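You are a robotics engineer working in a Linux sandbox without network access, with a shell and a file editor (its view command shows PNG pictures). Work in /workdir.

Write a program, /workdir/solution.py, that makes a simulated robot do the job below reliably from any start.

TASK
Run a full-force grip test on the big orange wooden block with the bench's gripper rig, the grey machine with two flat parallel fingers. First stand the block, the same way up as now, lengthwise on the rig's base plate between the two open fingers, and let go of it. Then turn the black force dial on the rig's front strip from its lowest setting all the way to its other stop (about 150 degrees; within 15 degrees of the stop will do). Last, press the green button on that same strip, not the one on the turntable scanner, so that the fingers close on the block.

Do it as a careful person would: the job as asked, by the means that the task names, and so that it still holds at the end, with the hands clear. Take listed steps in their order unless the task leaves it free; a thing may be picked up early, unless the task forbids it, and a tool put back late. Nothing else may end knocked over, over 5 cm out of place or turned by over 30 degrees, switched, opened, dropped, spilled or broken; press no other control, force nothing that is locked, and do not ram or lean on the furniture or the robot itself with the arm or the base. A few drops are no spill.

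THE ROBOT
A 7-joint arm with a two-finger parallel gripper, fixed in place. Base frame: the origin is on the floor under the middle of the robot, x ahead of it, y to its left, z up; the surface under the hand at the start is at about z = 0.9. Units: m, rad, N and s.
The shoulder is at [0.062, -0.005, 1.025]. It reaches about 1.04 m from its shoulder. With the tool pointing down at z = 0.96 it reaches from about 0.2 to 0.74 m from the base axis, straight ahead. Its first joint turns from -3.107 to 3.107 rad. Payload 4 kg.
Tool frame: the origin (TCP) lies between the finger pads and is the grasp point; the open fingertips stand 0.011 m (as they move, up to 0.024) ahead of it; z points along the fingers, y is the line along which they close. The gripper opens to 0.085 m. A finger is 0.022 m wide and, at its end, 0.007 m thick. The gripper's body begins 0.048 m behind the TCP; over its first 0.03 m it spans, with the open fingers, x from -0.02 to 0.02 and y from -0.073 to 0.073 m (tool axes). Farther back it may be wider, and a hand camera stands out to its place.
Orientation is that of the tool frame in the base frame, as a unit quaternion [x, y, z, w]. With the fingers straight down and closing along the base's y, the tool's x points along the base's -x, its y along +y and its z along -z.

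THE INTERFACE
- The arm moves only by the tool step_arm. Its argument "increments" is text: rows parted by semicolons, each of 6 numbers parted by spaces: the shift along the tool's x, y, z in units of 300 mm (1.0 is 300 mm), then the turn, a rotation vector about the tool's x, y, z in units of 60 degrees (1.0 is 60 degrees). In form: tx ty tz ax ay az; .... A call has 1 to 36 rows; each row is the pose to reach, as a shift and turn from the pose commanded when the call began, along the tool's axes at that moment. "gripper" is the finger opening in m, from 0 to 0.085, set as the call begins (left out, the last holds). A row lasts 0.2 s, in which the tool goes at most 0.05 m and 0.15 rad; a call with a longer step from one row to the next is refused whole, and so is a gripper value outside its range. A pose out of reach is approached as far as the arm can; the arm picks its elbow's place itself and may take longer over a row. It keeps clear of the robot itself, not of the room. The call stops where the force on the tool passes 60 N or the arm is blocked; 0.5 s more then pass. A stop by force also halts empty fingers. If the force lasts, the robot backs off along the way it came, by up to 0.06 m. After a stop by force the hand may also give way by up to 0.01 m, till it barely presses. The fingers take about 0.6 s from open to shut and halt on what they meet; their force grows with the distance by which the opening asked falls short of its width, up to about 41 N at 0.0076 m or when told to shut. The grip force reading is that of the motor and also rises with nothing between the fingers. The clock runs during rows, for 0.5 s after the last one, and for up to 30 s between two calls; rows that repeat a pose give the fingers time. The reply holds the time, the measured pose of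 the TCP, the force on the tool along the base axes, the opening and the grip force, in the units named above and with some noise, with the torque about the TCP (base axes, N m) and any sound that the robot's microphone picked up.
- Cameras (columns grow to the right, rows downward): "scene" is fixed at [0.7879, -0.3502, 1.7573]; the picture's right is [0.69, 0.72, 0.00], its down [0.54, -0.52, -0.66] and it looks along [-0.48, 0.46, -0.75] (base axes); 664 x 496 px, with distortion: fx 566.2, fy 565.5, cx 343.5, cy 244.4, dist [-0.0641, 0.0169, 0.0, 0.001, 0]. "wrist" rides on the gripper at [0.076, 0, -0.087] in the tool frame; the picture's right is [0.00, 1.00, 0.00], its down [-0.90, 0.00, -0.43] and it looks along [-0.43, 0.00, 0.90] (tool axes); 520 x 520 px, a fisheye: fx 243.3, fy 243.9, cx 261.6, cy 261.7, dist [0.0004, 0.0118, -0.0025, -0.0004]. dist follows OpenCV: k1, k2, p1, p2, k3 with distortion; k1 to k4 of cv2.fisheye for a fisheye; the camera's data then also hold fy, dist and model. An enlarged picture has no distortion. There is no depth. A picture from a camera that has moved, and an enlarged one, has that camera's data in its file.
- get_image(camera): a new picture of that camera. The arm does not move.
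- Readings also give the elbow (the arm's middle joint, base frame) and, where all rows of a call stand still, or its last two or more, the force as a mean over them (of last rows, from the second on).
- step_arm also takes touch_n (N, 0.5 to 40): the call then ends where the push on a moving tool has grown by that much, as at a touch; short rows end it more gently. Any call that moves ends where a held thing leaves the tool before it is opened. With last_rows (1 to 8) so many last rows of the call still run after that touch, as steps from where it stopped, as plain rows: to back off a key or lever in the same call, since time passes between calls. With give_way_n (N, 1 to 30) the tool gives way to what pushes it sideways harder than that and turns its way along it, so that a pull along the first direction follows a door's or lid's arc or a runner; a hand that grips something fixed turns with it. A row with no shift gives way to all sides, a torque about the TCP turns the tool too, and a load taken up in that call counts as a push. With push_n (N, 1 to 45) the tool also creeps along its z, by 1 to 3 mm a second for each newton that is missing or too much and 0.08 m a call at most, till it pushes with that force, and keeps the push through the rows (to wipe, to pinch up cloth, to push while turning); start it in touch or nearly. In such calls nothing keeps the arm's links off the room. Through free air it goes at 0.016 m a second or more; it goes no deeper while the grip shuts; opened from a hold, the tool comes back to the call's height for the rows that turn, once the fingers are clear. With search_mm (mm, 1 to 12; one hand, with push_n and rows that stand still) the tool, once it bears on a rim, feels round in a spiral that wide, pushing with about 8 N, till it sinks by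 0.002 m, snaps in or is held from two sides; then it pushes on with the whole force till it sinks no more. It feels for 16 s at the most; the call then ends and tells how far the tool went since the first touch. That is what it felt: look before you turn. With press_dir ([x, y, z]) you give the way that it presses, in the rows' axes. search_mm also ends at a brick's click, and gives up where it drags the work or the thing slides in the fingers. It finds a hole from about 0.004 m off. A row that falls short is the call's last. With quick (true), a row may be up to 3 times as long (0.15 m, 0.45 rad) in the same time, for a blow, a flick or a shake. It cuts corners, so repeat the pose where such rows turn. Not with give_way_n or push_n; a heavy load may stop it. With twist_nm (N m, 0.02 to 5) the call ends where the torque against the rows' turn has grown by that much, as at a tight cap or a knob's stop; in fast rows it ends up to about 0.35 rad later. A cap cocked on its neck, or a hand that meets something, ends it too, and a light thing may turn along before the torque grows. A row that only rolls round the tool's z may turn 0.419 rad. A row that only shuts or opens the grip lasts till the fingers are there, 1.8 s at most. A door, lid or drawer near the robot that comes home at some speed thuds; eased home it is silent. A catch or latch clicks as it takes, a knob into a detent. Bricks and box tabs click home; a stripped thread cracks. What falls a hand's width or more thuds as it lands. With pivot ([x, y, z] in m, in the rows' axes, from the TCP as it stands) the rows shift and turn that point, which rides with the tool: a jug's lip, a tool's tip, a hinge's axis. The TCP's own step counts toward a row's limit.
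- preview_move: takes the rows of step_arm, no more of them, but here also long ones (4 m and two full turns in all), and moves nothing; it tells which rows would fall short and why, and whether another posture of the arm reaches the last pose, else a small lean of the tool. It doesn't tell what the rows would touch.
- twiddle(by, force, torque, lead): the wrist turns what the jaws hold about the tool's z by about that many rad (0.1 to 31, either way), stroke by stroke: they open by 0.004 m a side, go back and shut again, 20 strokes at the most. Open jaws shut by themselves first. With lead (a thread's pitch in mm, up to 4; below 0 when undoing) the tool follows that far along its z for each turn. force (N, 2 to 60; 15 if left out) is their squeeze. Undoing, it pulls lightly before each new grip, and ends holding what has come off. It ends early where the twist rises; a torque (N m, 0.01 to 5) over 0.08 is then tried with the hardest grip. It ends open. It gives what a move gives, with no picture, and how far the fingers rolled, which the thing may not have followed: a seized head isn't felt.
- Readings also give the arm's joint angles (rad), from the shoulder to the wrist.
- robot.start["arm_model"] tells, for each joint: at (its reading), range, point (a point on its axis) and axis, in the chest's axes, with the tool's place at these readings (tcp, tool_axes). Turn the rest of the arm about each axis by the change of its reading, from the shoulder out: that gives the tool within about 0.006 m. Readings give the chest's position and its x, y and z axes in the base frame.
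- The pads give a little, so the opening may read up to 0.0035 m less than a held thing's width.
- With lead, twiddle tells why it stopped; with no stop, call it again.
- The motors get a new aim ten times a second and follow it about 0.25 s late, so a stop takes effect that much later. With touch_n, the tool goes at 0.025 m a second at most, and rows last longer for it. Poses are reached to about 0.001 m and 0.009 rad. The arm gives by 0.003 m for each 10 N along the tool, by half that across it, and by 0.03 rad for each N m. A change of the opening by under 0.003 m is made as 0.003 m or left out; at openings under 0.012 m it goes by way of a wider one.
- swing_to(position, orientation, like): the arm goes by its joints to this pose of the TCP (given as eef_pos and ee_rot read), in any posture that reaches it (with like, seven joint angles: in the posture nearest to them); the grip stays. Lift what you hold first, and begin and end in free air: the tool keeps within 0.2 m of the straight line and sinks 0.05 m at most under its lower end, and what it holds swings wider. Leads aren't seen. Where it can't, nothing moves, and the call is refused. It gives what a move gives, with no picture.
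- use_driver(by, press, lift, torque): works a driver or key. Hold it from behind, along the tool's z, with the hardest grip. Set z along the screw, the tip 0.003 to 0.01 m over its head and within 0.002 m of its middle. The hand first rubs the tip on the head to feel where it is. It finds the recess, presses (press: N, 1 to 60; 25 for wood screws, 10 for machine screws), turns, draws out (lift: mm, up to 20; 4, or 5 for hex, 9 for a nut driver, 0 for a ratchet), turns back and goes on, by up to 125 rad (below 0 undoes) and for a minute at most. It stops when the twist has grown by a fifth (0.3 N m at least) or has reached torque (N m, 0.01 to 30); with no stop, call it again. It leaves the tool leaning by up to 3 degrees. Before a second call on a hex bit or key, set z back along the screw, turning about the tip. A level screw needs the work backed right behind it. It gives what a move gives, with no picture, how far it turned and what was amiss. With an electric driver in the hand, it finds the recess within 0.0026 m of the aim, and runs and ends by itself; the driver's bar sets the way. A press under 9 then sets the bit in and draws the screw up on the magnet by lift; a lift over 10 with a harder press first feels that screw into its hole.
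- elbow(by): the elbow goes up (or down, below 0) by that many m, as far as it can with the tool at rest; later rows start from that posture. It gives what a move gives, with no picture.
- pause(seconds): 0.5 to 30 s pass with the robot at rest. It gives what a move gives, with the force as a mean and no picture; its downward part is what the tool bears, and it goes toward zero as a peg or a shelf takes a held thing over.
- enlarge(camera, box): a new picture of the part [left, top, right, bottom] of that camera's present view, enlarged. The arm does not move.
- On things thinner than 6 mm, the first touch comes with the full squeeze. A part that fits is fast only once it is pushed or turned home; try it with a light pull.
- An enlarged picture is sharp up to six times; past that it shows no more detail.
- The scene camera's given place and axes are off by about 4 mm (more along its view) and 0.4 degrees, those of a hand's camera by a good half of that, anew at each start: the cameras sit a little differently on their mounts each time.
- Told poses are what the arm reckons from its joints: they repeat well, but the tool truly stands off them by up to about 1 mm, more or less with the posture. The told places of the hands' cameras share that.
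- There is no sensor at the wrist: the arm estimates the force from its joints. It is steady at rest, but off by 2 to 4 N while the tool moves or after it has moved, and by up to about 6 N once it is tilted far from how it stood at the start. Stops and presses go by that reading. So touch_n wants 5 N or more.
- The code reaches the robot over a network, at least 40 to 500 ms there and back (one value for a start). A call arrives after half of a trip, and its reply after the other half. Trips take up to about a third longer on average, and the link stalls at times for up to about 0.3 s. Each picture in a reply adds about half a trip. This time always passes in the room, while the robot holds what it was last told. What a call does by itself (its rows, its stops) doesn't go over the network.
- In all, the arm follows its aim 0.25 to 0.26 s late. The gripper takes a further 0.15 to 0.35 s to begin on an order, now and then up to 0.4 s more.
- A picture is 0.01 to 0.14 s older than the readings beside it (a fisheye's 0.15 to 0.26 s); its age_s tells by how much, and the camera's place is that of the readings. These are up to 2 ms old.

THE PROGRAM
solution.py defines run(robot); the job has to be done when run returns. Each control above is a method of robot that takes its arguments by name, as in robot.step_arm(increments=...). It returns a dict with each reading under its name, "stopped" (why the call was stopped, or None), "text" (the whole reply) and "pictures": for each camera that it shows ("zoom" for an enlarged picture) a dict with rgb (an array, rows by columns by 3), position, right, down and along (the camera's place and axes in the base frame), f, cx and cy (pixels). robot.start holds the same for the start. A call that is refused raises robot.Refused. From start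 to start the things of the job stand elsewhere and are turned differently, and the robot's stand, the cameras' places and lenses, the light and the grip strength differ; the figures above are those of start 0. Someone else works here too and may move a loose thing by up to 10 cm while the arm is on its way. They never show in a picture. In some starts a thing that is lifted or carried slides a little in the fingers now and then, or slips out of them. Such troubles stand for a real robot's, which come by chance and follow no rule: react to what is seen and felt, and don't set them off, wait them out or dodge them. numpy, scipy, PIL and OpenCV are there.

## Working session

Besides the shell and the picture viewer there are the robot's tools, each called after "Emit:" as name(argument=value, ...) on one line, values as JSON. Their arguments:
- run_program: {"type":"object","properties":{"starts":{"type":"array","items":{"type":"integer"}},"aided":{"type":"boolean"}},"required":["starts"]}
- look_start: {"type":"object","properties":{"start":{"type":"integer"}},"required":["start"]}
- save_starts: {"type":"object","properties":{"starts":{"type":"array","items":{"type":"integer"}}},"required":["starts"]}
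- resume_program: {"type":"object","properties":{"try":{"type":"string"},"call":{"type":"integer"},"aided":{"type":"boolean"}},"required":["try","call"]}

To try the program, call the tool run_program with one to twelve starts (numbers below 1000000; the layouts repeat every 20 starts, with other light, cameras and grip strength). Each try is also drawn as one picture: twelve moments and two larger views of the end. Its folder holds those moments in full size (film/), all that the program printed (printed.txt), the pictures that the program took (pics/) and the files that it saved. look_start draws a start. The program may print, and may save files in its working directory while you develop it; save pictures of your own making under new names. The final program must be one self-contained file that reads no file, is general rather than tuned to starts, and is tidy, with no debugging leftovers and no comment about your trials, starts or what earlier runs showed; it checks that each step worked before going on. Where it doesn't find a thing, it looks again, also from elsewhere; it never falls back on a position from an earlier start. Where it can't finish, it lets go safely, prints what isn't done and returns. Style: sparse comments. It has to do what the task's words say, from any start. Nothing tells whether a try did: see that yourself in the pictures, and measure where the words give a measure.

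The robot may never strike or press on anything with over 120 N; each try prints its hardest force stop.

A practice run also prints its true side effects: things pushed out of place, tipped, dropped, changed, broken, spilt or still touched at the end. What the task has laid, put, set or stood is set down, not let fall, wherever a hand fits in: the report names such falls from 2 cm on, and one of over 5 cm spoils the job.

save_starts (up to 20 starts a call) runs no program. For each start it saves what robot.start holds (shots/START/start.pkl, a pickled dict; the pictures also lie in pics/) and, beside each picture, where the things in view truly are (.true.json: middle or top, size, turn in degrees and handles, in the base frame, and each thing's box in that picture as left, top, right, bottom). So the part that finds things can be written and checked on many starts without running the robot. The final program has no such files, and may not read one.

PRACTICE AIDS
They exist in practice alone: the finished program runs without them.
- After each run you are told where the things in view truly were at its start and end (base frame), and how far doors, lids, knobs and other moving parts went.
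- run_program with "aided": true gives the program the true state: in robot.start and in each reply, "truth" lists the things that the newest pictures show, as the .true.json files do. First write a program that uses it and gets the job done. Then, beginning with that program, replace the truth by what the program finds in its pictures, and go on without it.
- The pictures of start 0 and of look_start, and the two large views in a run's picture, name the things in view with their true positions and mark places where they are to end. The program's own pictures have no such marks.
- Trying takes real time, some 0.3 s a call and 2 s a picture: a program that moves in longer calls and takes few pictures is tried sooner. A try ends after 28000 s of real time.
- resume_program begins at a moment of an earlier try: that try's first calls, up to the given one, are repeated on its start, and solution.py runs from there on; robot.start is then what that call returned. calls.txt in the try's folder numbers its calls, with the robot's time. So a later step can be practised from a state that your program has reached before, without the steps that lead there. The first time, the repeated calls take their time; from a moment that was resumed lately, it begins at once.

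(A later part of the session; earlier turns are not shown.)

View /tmp/scene0.png

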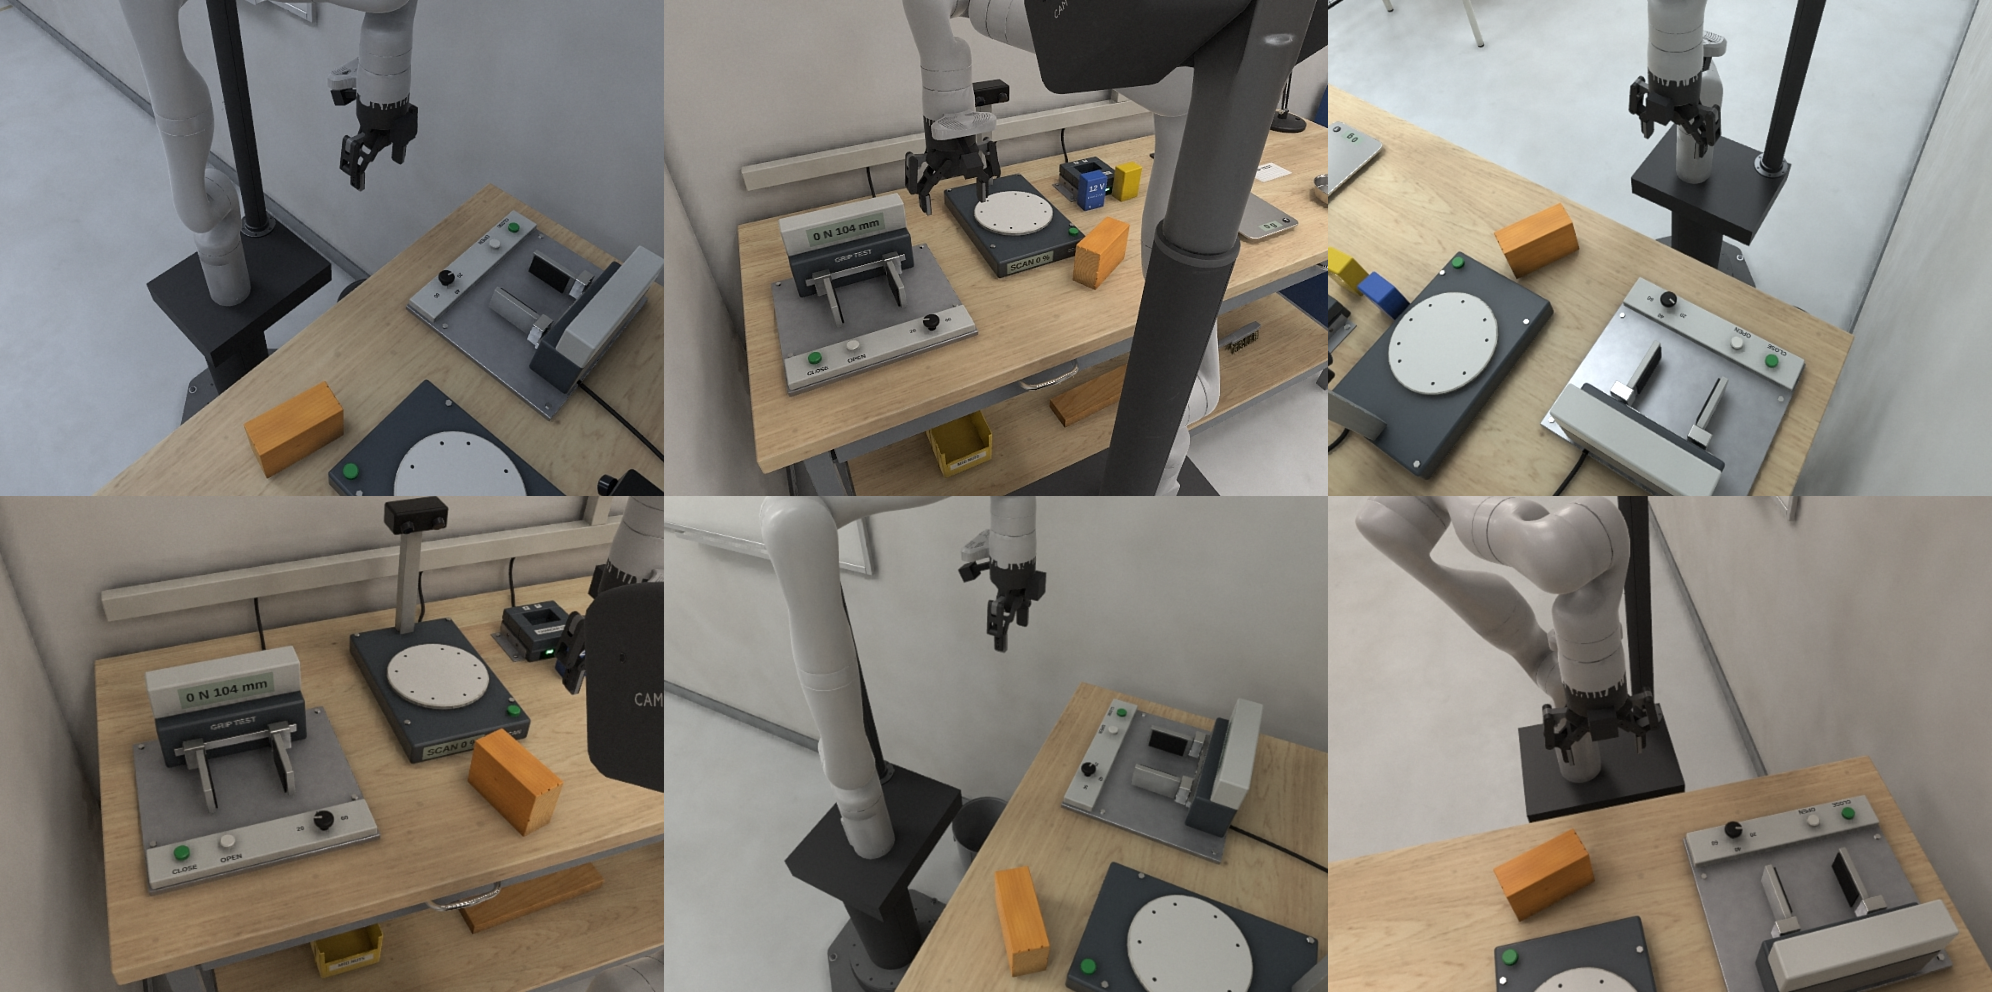

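View /tmp/scene6.png

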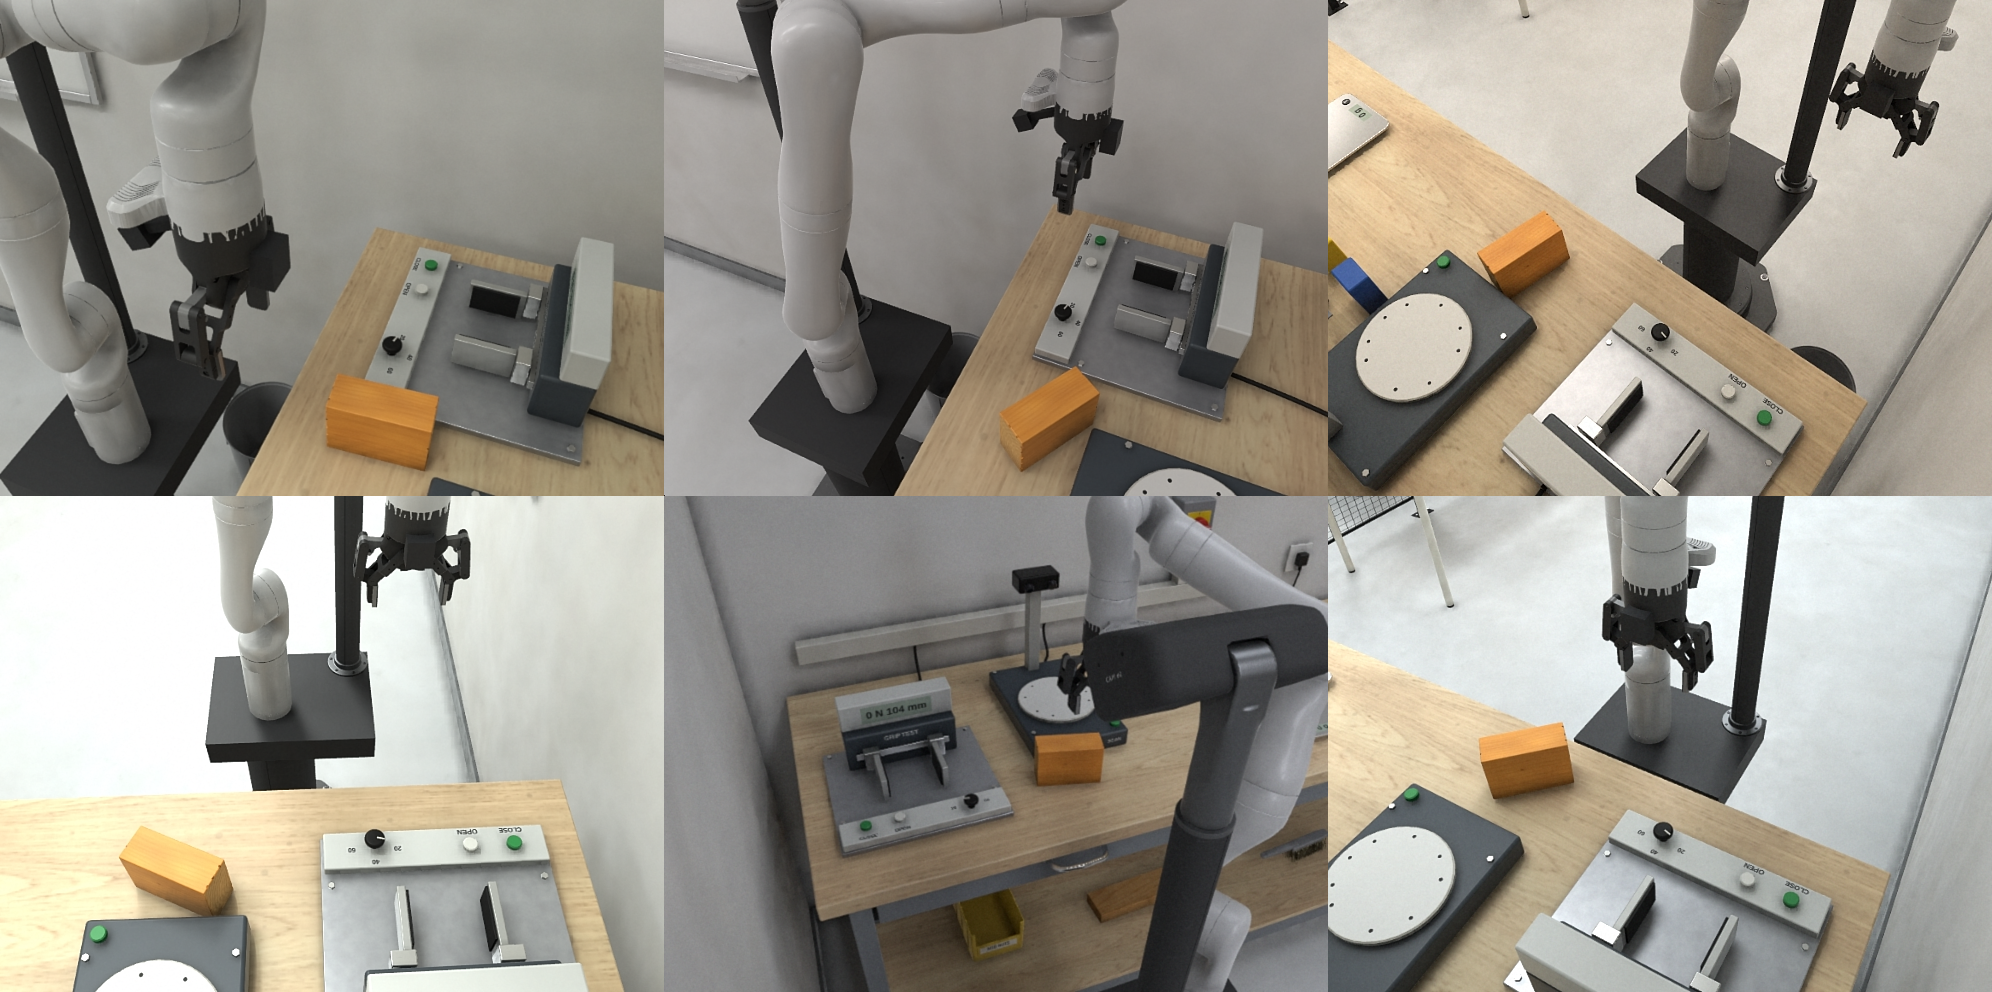

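View /tmp/scene12.png

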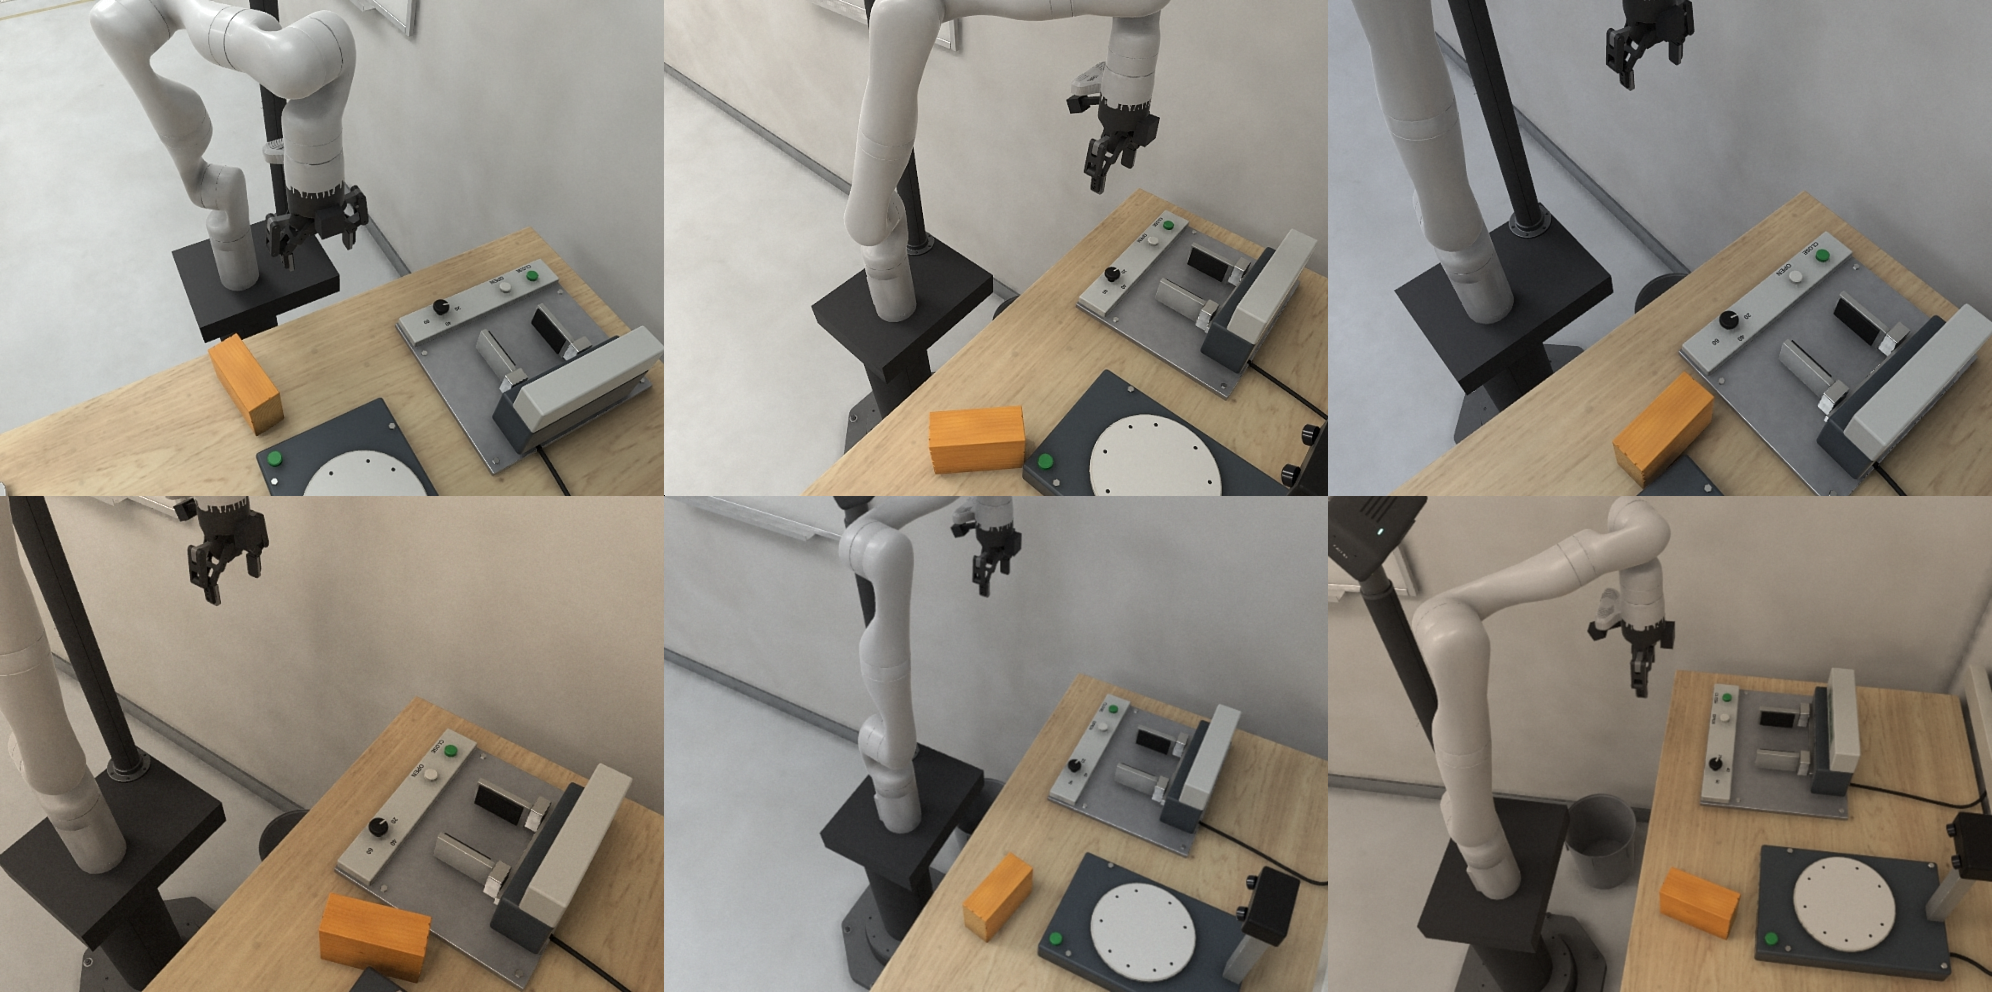

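View /tmp/wrist0.png

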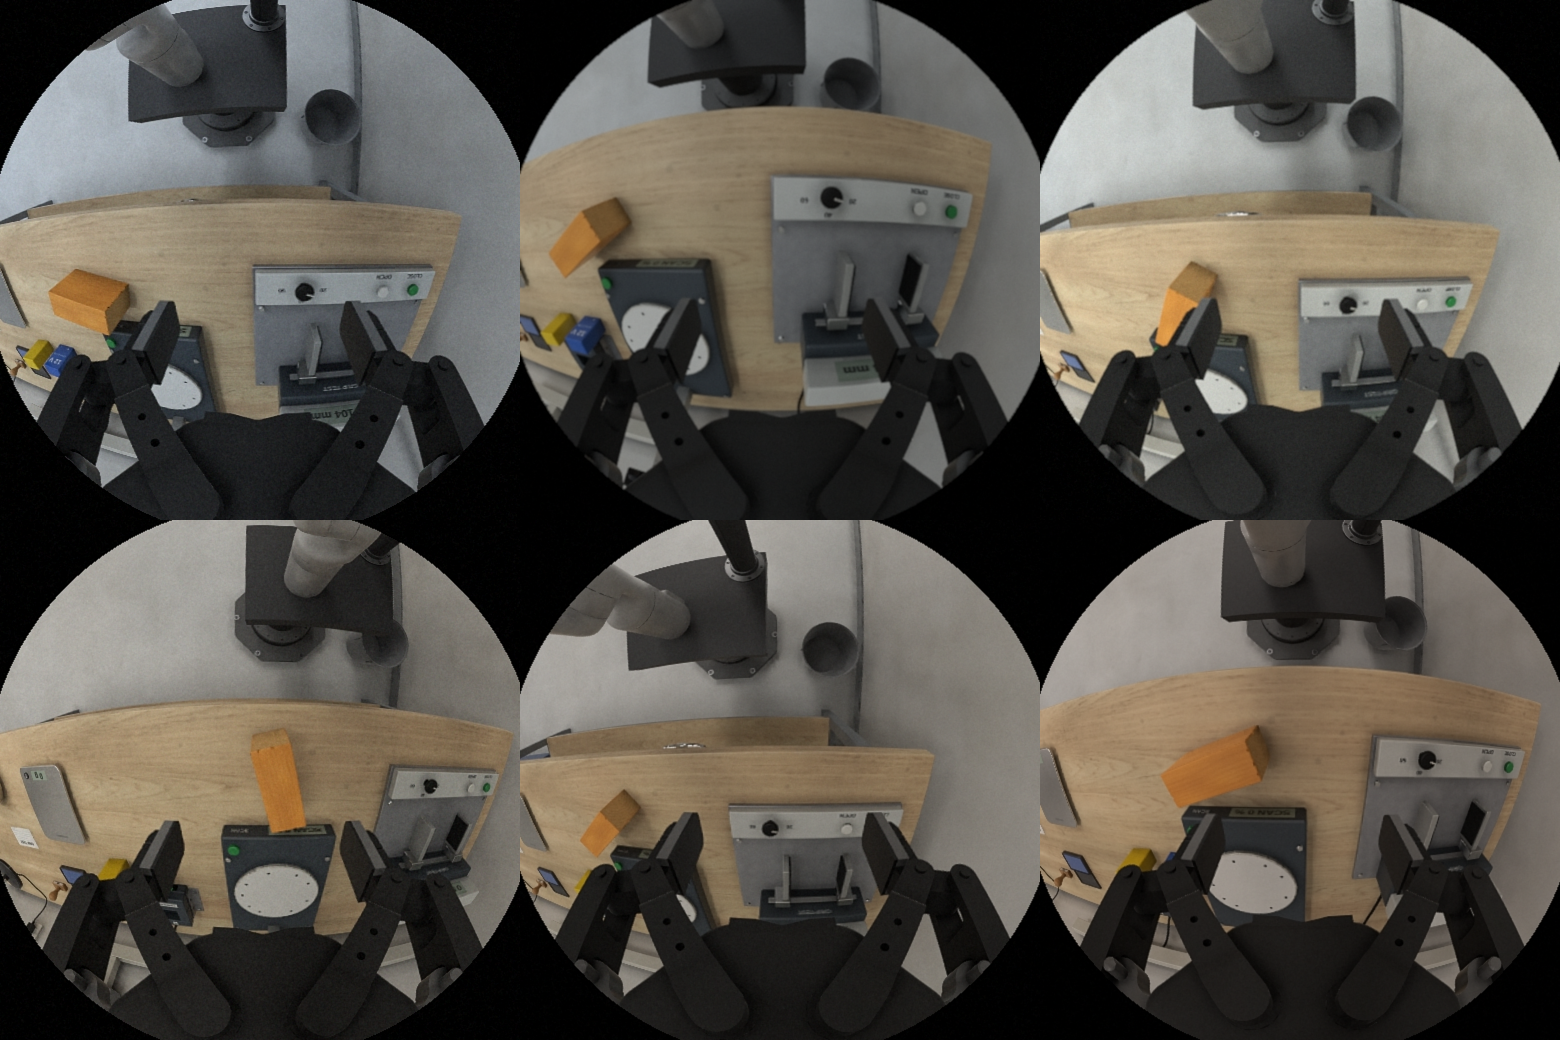

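```bash
cd /workdir; python3 - <<'E'
import pickle,numpy as np
d=pickle.load(open('shots/0/start.pkl','rb'))
for k,v in d['arm_model'].items(): print(k,v)
print(d.keys())
for s in range(20):
    d=pickle.load(open(f'shots/{s}/start.pkl','rb'))
    w=d['pictures']['wrist']
    print(s,d['eef_pos'],d['joint angles'],w['f'],w['cx'],w['cy'],np.round(w['position']-d['eef_pos'],4),w['along'],w['rgb'].shape)
E
cat > solution.py <<'E'
import numpy as np, pickle
from scipy.spatial.transform import Rotation as Rot

def down(yaw):
    return Rot.from_euler('z', yaw) * Rot.from_quat([0, 1, 0, 0])

class Arm:
    def __init__(s, robot):
        s.r = robot; s.last = robot.start
        s.p = np.array(robot.start['eef_pos']); s.R = Rot.from_quat(robot.start['ee_rot'])
    def go(s, p, R, step=0.04, **kw):
        p = np.array(p, float)
        d = s.R.inv().apply(p - s.p); w = (s.R.inv() * R).as_rotvec()
        n = max(1, int(np.ceil(max(np.linalg.norm(d) / step, np.linalg.norm(w) / 0.13))))
        rows = [np.r_[d * i / n / 0.3, w * i / n / (np.pi / 3)] for i in range(1, n + 1)]
        rows.append(rows[-1])
        s.last = s.r.step_arm(increments='; '.join(' '.join('%.5f' % v for v in r) for r in rows), **kw)
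        s.p, s.R = p, R
        print(np.round(p, 4), s.last['text'], list(s.last['pictures']))
        return s.last

def run(robot):
    a = Arm(robot)
    T = {t['name']: t for t in robot.start['truth']}
    bed = np.array(T['gripper test bed']['top']); dial = np.array(T['grip force dial']['centre'])
    out = []
    def shot():
        r = robot.get_image(camera='wrist'); out.append(r)
    a.go([bed[0] - 0.05, bed[1], 1.2], down(0)); shot()
    a.go([bed[0] - 0.02, bed[1], 1.1], down(0)); shot()
    a.go([dial[0] + 0.0, dial[1], 1.03], down(0)); shot()
    r = robot.enlarge(camera='wrist', box=[200, 180, 330, 310]); out.append(r); print(r['text']); print({k: v for k, v in r['pictures']['zoom'].items() if k != 'rgb'})
    r = robot.enlarge(camera='scene', box=[400, 230, 500, 320]); out.append(r)
    r = robot.enlarge(camera='scene', box=[400, 180, 664, 420]); out.append(r)
    a.go([dial[0] + 0.0, dial[1], 1.03], down(1.0), gripper=0.03); shot()
    r = robot.enlarge(camera='scene', box=[330, 100, 560, 320]); out.append(r)
    a.go([dial[0] + 0.0, dial[1], 1.03], down(0), gripper=0.0); shot()
    r = robot.enlarge(camera='scene', box=[330, 100, 560, 320]); out.append(r)
    b = np.array(T['wooden block']['centre'])
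    a.go([b[0], b[1], 1.15], down(0), gripper=0.085); shot()
    a.go([b[0], b[1], 1.06], down(np.radians(77))); shot()
    pickle.dump(out, open('out.pkl', 'wb'))
E
```

```text
at [0.30142, 0.03281, -0.23789, 1.42611, 0.00855, 1.68128, 2.60141]
range [[-3.05433, 3.05433], [-2.19911, 2.19911], [-3.05433, 3.05433], [0.03491, 2.53073], [-3.05433, 3.05433], [-2.04204, 2.04204], [-3.05433, 3.05433]]
point [[0.06, 0.0, -0.1284], [0.0616, -0.0051, 0.0], [0.0701, -0.0092, 0.2103], [0.0734, -0.0016, 0.4206], [0.2479, 0.11, 0.4441], [0.3382, 0.1641, 0.456], [0.3385, 0.1644, 0.2886]]
axis [[0.0, 0.0, 1.0], [-0.2969, 0.9549, 0.0], [-0.0313, -0.0097, -0.9995], [-0.5134, 0.8581, 0.0077], [-0.8531, -0.5094, -0.1125], [-0.5126, 0.8586, -0.0007], [-0.0024, -0.0006, 1.0]]
slides [False, False, False, False, False, False, False]
tcp [0.3389, 0.1644, 0.1465]
tool_axes [[-1.0, 0.0019, -0.0024], [0.0019, 1.0, 0.0006], [0.0024, 0.0006, -1.0]]
dict_keys(['stopped', 'text', 'time_s', 'eef_pos', 'ee_rot', 'wrist_force', 'ft_torque', 'gripper_width', 'grip_force', 'joint angles', 'elbow', 'chest position', 'chest axes', 'pictures', 'arm_model'])
0 [0.3389, 0.1643, 1.1712] [0.302, 0.033, -0.237, 1.426, 0.009, 1.681, 2.602] 243.3 261.6 261.7 [-0.0758 -0.0006  0.0867] [ 4.331e-01  3.000e-04 -9.014e-01] (520, 520, 3)
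1 [0.4292, 0.1644, 1.1712] [0.005, 0.272, -0.595, 1.187, 0.155, 1.726, 2.58] 243.3 261.6 261.7 [-0.0753 -0.0004  0.0866] [ 0.4302 -0.0037 -0.9027] (520, 520, 3)
2 [0.3616, 0.1037, 1.171] [-0.88, 0.286, -1.595, 1.417, 0.29, 1.724, 2.47] 243.3 261.6 261.7 [-0.0755 -0.0006  0.0866] [ 4.304e-01 -3.000e-04 -9.027e-01] (520, 520, 3)
3 [0.3638, -0.0949, 1.2056] [-0.01, 0.021, 0.307, 1.326, -0.005, 1.796, -2.827] 243.3 261.6 261.7 [-0.0762  0.0012  0.087 ] [ 0.4283 -0.0013 -0.9037] (520, 520, 3)
4 [0.2797, 0.2515, 1.2026] [0.864, 0.063, 0.016, 1.292, -0.002, 1.787, 2.293] 243.3 261.6 261.7 [-0.0754 -0.0002  0.0867] [ 4.297e-01 -4.000e-04 -9.029e-01] (520, 520, 3)
5 [0.3738, 0.0401, 1.1714] [-1.033, 0.431, -1.775, 1.422, 0.433, 1.791, 2.48] 243.3 261.6 261.7 [-0.0764  0.0003  0.0866] [ 0.4305 -0.0011 -0.9027] (520, 520, 3)
6 [0.3691, -0.0741, 1.2077] [0.051, 0.019, 0.302, 1.323, -0.009, 1.798, -2.894] 243.3 261.6 261.7 [-0.0757 -0.0007  0.0864] [ 0.4329  0.0011 -0.9015] (520, 520, 3)
7 [0.3965, 0.2329, 1.1713] [0.485, 0.243, -0.168, 1.182, 0.04, 1.721, 2.499] 243.3 261.6 261.7 [-0.0761 -0.0005  0.0866] [ 4.321e-01  1.000e-04 -9.019e-01] (520, 520, 3)
8 [0.1502, 0.3445, 1.1706] [1.335, 0.105, 0.03, 1.349, -0.003, 1.689, 1.834] 243.3 261.6 261.7 [-0.075   0.0004  0.087 ] [ 0.4291 -0.0021 -0.9033] (520, 520, 3)
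9 [0.2964, 0.2313, 1.215] [0.77, 0.063, 0.0, 1.251, 0.0, 1.827, 2.37] 243.3 261.6 261.7 [-0.075  -0.0008  0.0869] [ 4.315e-01 -2.000e-04 -9.021e-01] (520, 520, 3)
10 [0.3743, 0.0433, 1.2242] [2.1, -0.443, 1.244, 1.278, 0.457, 1.972, 2.445] 243.3 261.6 261.7 [-0.0758 -0.0007  0.0867] [ 4.320e-01  6.000e-04 -9.019e-01] (520, 520, 3)
11 [0.331, 0.1786, 1.1709] [0.389, 0.035, -0.199, 1.424, 0.007, 1.682, 2.553] 243.3 261.6 261.7 [-0.0763  0.0008  0.0868] [ 0.4291 -0.0016 -0.9032] (520, 520, 3)
12 [0.4219, 0.0619, 1.1711] [-0.656, 0.284, -1.152, 1.293, 0.264, 1.724, 2.702] 243.3 261.6 261.7 [-0.0756  0.001   0.0866] [ 4.318e-01 -9.000e-04 -9.019e-01] (520, 520, 3)
13 [0.4285, 0.2276, 1.171] [0.375, 0.312, -0.278, 1.096, 0.086, 1.744, 2.519] 243.3 261.6 261.7 [-0.0758  0.0007  0.0867] [ 0.4321  0.0012 -0.9018] (520, 520, 3)
14 [0.1534, 0.3435, 1.171] [1.332, 0.103, 0.033, 1.349, -0.003, 1.689, 1.843] 243.3 261.6 261.7 [-0.0765  0.0008  0.0866] [ 4.296e-01 -7.000e-04 -9.030e-01] (520, 520, 3)
15 [0.1534, 0.3436, 1.171] [1.311, 0.103, 0.01, 1.347, 0.0, 1.689, 1.84] 243.3 261.6 261.7 [-0.0758  0.0009  0.0868] [ 4.322e-01 -4.000e-04 -9.018e-01] (520, 520, 3)
16 [0.1261, 0.3538, 1.2179] [1.428, 0.136, 0.058, 1.157, -0.009, 1.848, 1.768] 243.3 261.6 261.7 [-0.0766  0.0001  0.0869] [ 0.4298 -0.002  -0.903 ] (520, 520, 3)
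17 [0.3689, 0.2293, 1.2008] [0.592, 0.188, -0.058, 1.15, 0.01, 1.801, 2.494] 243.3 261.6 261.7 [-0.0762 -0.0008  0.0868] [ 0.4304  0.0018 -0.9027] (520, 520, 3)
18 [0.3715, 0.0608, 1.1961] [2.1, -0.447, 1.239, 1.384, 0.443, 1.881, 2.389] 243.3 261.6 261.7 [-0.0747  0.0002  0.0865] [ 4.308e-01  5.000e-04 -9.025e-01] (520, 520, 3)
19 [0.3666, 0.2776, 1.1713] [0.716, 0.248, -0.024, 1.171, 0.005, 1.723, 2.403] 243.3 261.6 261.7 [-0.075   0.      0.0866] [ 0.4305  0.0018 -0.9026] (520, 520, 3)
```

Emit:
run_program(starts=[0], aided=true)

```text
start 0: the program ran to its end; ended at 25 s after 19 calls; force stops 0; side effects: none; picture: runs/002_start0/film.png
truly, at the start (base frame, m): wooden block middle [0.488, -0.159, 0.946], turned -103.0 degrees; gripper test bed top [0.576, 0.32, 0.912], turned 180.0 degrees; grip force dial middle [0.461, 0.23, 0.945], turned to -75.0 degrees (shut -75.0, open 75.0); close button middle [0.471, 0.435, 0.936], slid to -0.0 (shut 0.0, open 0.004); open button middle [0.471, 0.37, 0.936], slid to -0.0 (shut 0.0, open 0.004); gripper finger middle [0.608, 0.257, 0.947], slid to 0.0 (shut 0.0, open 0.05); gripper finger middle [0.608, 0.383, 0.947], slid to 0.0 (shut 0.0, open 0.05)
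truly, at the end (base frame, m): wooden block middle [0.488, -0.159, 0.946], turned -103.0 degrees; gripper test bed top [0.576, 0.32, 0.912], turned 180.0 degrees; grip force dial middle [0.461, 0.23, 0.945], turned to -75.0 degrees (shut -75.0, open 75.0); close button middle [0.471, 0.435, 0.936], slid to -0.0 (shut 0.0, open 0.004); scan button middle [0.591, -0.145, 0.951], slid to -0.0 (shut 0.0, open 0.004); scanner turntable middle [0.721, -0.06, 0.952], turned to 0.0 degrees (shut 0.0, open 360.0); battery pack middle [0.711, -0.386, 0.945], turned -94.0 degrees; battery pack middle [0.711, -0.496, 0.945], turned 95.0 degrees
truly, parts that move: grip force dial turns from -75 (shut) to 75 (open) degrees: -75 at the start, -75 to -75 on the way, -75 at the end; close button slides from 0 (shut) to 4 (open) mm: -0 at the start, -0 to -0 on the way, -0 at the end; open button slides from 0 (shut) to 4 (open) mm: -0 at the start, -0 to -0 on the way, -0 at the end; gripper finger slides from 0 (shut) to 50 (open) mm: 0 at the start, 0 to 0 on the way, 0 at the end; scanner turntable turns from 0 (shut) to 360 (open) degrees: 0 at the start, 0 to 0 on the way, 0 at the end; scan button slides from 0 (shut) to 4 (open) mm: -0 at the start, -0 to -0 on the way, -0 at the end
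0.017, 1.274, 2.618]
elbow: [0.179, 0.0538, 1.425]
joints allow a turn about the tool's z of: [6.283, -0.524]
chest position: [-0.0, -0.0003, 1.0248]
chest axes: [[1.0, 0.0, 0.0], [0.0, 1.0, 0.0], [0.0, 0.0, 1.0]] []
3.75 times; it has an f, cx and cy of its own
{'position': array([0.3625, 0.2111, 1.1117]), 'right': array([-5.e-04,  1.e+00,  4.e-03]), 'down': array([ 0.9007, -0.0013,  0.4345]), 'along': array([ 0.4345,  0.0038, -0.9007]), 'f': 913.0, 'cx': 245.5, 'cy': 329.1, 'age_s': 0.188}
[0.461 0.23  1.03 ] time_s: 13.2
eef_pos: [0.4394, 0.2115, 1.0256]
ee_rot: [-0.481, 0.877, 0.002, 0.003]
wrist_force: [-2.0, -0.3, 0.6]
ft_torque: [0.16, -0.2, 0.05]
gripper_width: 0.0304
grip_force: 0.0
joint angles: [-0.243, 0.635, -1.304, 1.517, 0.616, 1.45, 3.065]
elbow: [0.295, -0.069, 1.367]
joints allow a turn about the tool's z of: [6.283, -0.349]
chest position: [-0.0, -0.0003, 1.0248]
chest axes: [[1.0, 0.0, 0.0], [0.0, 1.0, 0.0], [0.0, 0.0, 1.0]] []
[0.461 0.23  1.03 ] time_s: 17.3
eef_pos: [0.4389, 0.2115, 1.0251]
ee_rot: [0.001, 1.0, 0.002, 0.003]
wrist_force: [0.7, -0.5, -2.3]
ft_torque: [0.14, 0.05, -0.07]
gripper_width: 0.0
grip_force: 29.0
joint angles: [-0.162, 0.517, -1.063, 1.522, 0.459, 1.368, 2.203]
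elbow: [0.259, -0.041, 1.394]
joints allow a turn about the tool's z of: [5.76, -1.396]
chest position: [-0.0, -0.0003, 1.0248]
chest axes: [[1.0, 0.0, 0.0], [0.0, 1.0, 0.0], [0.0, 0.0, 1.0]] []
[ 0.488 -0.159  1.15 ] time_s: 22.0
eef_pos: [0.4649, -0.1781, 1.1438]
ee_rot: [0.0, 1.0, 0.001, 0.003]
wrist_force: [-1.8, -0.6, -1.3]
ft_torque: [0.0, -0.07, 0.02]
gripper_width: 0.0853
grip_force: 0.0
joint angles: [-1.079, 0.597, -1.361, 1.147, 0.599, 1.801, 3.061]
elbow: [0.16, -0.2089, 1.376]
joints allow a turn about the tool's z of: [6.283, -0.175]
chest position: [-0.0, -0.0003, 1.0248]
chest axes: [[1.0, 0.0, 0.0], [0.0, 1.0, 0.0], [0.0, 0.0, 1.0]] []
[ 0.488 -0.159  1.06 ] time_s: 24.3
eef_pos: [0.4648, -0.1765, 1.1188]
ee_rot: [-0.18, 0.984, 0.001, 0.003]
wrist_force: [-0.9, -1.7, -0.3]
ft_torque: [0.33, -0.04, 0.05]
gripper_width: 0.0853
grip_force: 0.1
joint angles: [-1.049, 0.942, -1.937, 1.234, 1.026, 2.051, 3.058]
elbow: [0.2159, -0.2989, 1.2771]
out of reach, approached as far as the arm can: row 4 (row 4: joint 6, 7 at its end (1 is at the shoulder); short by 0.008 m and 0.122 rad)
joints allow a turn about the tool's z of: [6.283, 0.0]
chest position: [-0.0, -0.0003, 1.0248]
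chest axes: [[1.0, 0.0, 0.0], [0.0, 1.0, 0.0], [0.0, 0.0, 1.0]] []
```

```bash
cd /workdir; ls -R runs/002_start0; cat runs/002_start0/calls.txt; head -50 runs/002_start0/printed.txt
```

```text
runs/002_start0:
calls.txt
film
film.png
out.pkl
pics
printed.txt
solution.py

runs/002_start0/film:
00_0s.png
01_0s.png
02_5s.png
03_5s.png
04_13s.png
05_13s.png
06_18s.png
07_18s.png
08_24s.png
09_24s.png
10_25s.png
11_25s.png

runs/002_start0/pics:
000_scene.json
000_scene.png
000_wrist.json
000_wrist.png
002_wrist.json
002_wrist.png
004_wrist.json
004_wrist.png
007_wrist.json
007_wrist.png
008_zoom.json
008_zoom.png
009_zoom.json
009_zoom.png
010_zoom.json
010_zoom.png
013_wrist.json
013_wrist.png
014_zoom.json
014_zoom.png
016_wrist.json
016_wrist.png
017_zoom.json
017_zoom.png
020_wrist.json
020_wrist.png
023_wrist.json
023_wrist.png
1 2.7 s step_arm
2 3.1 s get_image
3 5.0 s step_arm
4 5.4 s get_image
5 7.5 s step_arm
6 8.1 s get_image
7 8.8 s enlarge
8 9.4 s enlarge
9 10.0 s enlarge
10 13.2 s step_arm
11 13.7 s get_image
12 14.4 s enlarge
13 17.3 s step_arm
14 17.8 s get_image
15 18.4 s enlarge
16 22.0 s step_arm
17 22.4 s get_image
18 24.3 s step_arm
19 24.7 s get_image
[0.526 0.32  1.2  ] time_s: 2.7
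eef_pos: [0.5028, 0.3009, 1.1955]
ee_rot: [0.001, 1.0, 0.001, 0.001]
wrist_force: [-1.9, -2.7, -0.4]
ft_torque: [0.28, -0.34, -0.13]
gripper_width: 0.0853
grip_force: 0.0
joint angles: [0.593, 0.654, -0.002, 0.433, 0.002, 2.053, 2.545]
elbow: [0.2751, 0.1391, 1.3591]
out of reach, approached as far as the arm can: row 7 (row 7: joint 6 at its end (1 is at the shoulder); short by 0.03 m and 0.0 rad)
joints allow a turn about the tool's z of: [5.585, -0.524]
chest position: [-0.0, -0.0003, 1.0248]
chest axes: [[1.0, 0.0, 0.0], [0.0, 1.0, 0.0], [0.0, 0.0, 1.0]] []
[0.556 0.32  1.1  ] time_s: 5.0
eef_pos: [0.5334, 0.3011, 1.096]
ee_rot: [0.001, 1.0, 0.002, 0.002]
wrist_force: [-0.4, -1.1, -2.0]
ft_torque: [0.0, -0.19, -0.01]
gripper_width: 0.0853
grip_force: 0.1
joint angles: [0.553, 0.632, -0.026, 0.81, 0.014, 1.696, 2.567]
elbow: [0.2738, 0.126, 1.365]
joints allow a turn about the tool's z of: [6.109, -0.524]
chest position: [-0.0, -0.0003, 1.0248]
chest axes: [[1.0, 0.0, 0.0], [0.0, 1.0, 0.0], [0.0, 0.0, 1.0]] []
[0.461 0.23  1.03 ] time_s: 7.5
eef_pos: [0.4383, 0.2116, 1.0254]
ee_rot: [0.001, 1.0, 0.002, 0.003]
wrist_force: [0.6, -1.0, -2.1]
ft_torque: [0.27, 0.22, 0.02]
gripper_width: 0.0853
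grip_force: 0.0
joint angles: [0.464, 0.318, -0.056, 1.545, 0.017, 1.274, 2.618]
elbow: [0.179, 0.0538, 1.425]
joints allow a turn about the tool's z of: [6.283, -0.524]
chest position: [-0.0, -0.0003, 1.0248]
chest axes: [[1.0, 0.0, 0.0], [0.0, 1.0, 0.0], [0.0, 0.0, 1.0]] []
3.75 times; it has an f, cx and cy of its own
{'position': array([0.3625, 0.2111, 1.1117]), 'right': array([-5.e-04,  1.e+00,  4.e-03]), 'down': array([ 0.9007, -0.0013,  0.4345]), 'along': array([ 0.4345,  0.0038, -0.9007]), 'f': 913.0, 'cx': 245.5, 'cy': 329.1, 'age_s': 0.188}
[0.461 0.23  1.03 ] time_s: 13.2
eef_pos: [0.4394, 0.2115, 1.0256]
ee_rot: [-0.481, 0.877, 0.002, 0.003]
wrist_force: [-2.0, -0.3, 0.6]
ft_torque: [0.16, -0.2, 0.05]
gripper_width: 0.0304
grip_force: 0.0
joint angles: [-0.243, 0.635, -1.304, 1.517, 0.616, 1.45, 3.065]
elbow: [0.295, -0.069, 1.367]
joints allow a turn about the tool's z of: [6.283, -0.349]
chest position: [-0.0, -0.0003, 1.0248]
```

View /workdir/runs/002_start0/film.png

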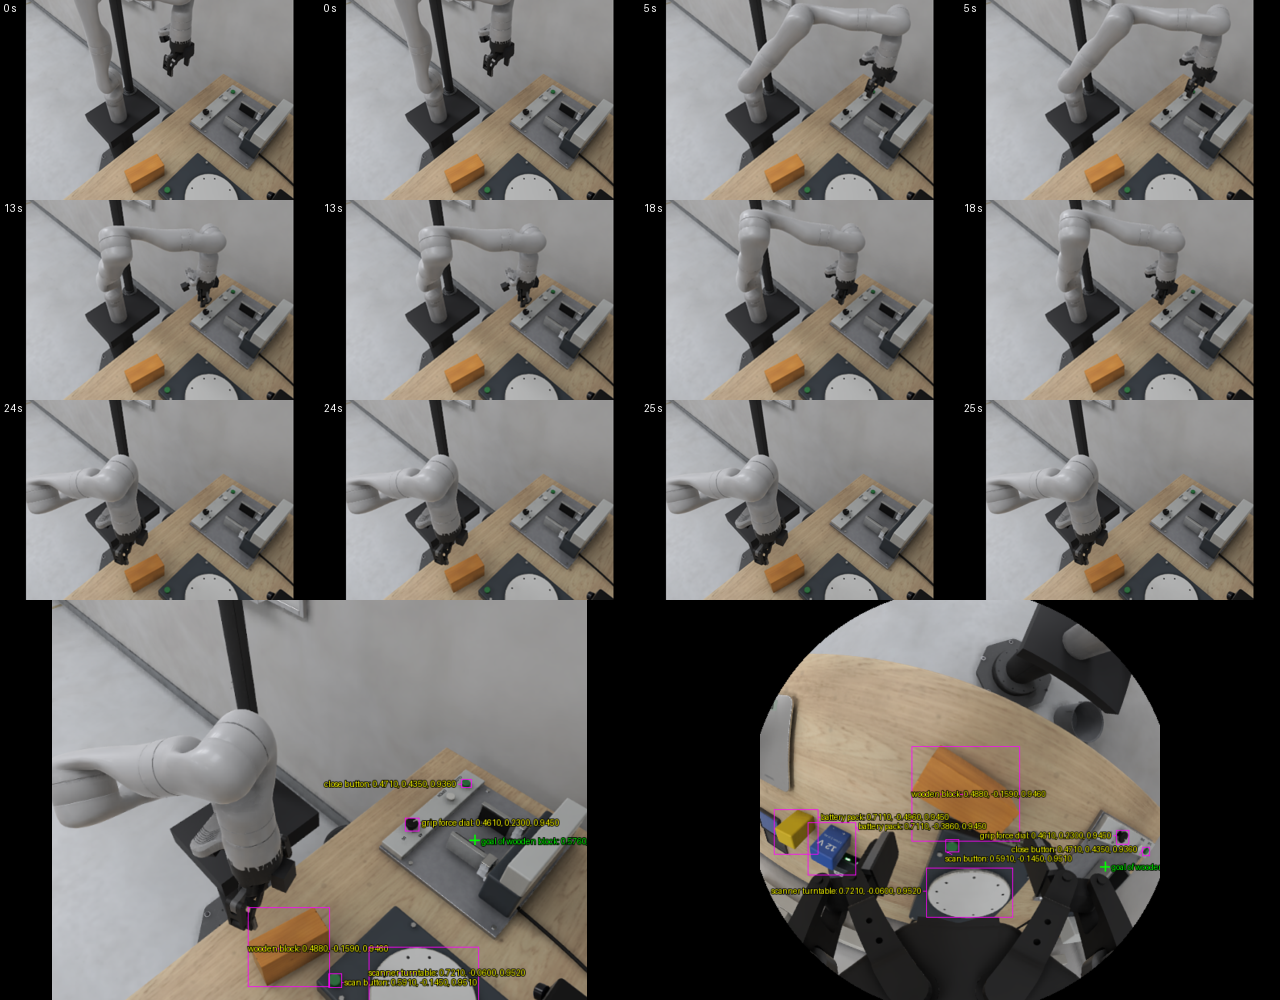

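```bash
cd /workdir/runs/002_start0/pics; python3 - <<'E'
import cv2,numpy as np
def m(fs,o):
    ims=[cv2.imread(f) for f in fs]; print([i.shape for i in ims])
    H=max(i.shape[0] for i in ims);W=max(i.shape[1] for i in ims)
    ims=[cv2.copyMakeBorder(i,0,H-i.shape[0],0,W-i.shape[1],0) for i in ims]
    while len(ims)%3: ims.append(ims[0]*0)
    cv2.imwrite(o,np.vstack([np.hstack(ims[i:i+3]) for i in range(0,len(ims),3)]))
m(['002_wrist.png','004_wrist.png','007_wrist.png','013_wrist.png','016_wrist.png','020_wrist.png'],'/tmp/a.png')
m(['008_zoom.png','009_zoom.png','010_zoom.png','014_zoom.png','017_zoom.png'],'/tmp/b.png')
E
```

```text
[(520, 520, 3), (520, 520, 3), (520, 520, 3), (520, 520, 3), (520, 520, 3), (520, 520, 3)]
[(520, 520, 3), (498, 664, 3), (498, 664, 3), (498, 664, 3), (498, 664, 3)]
```

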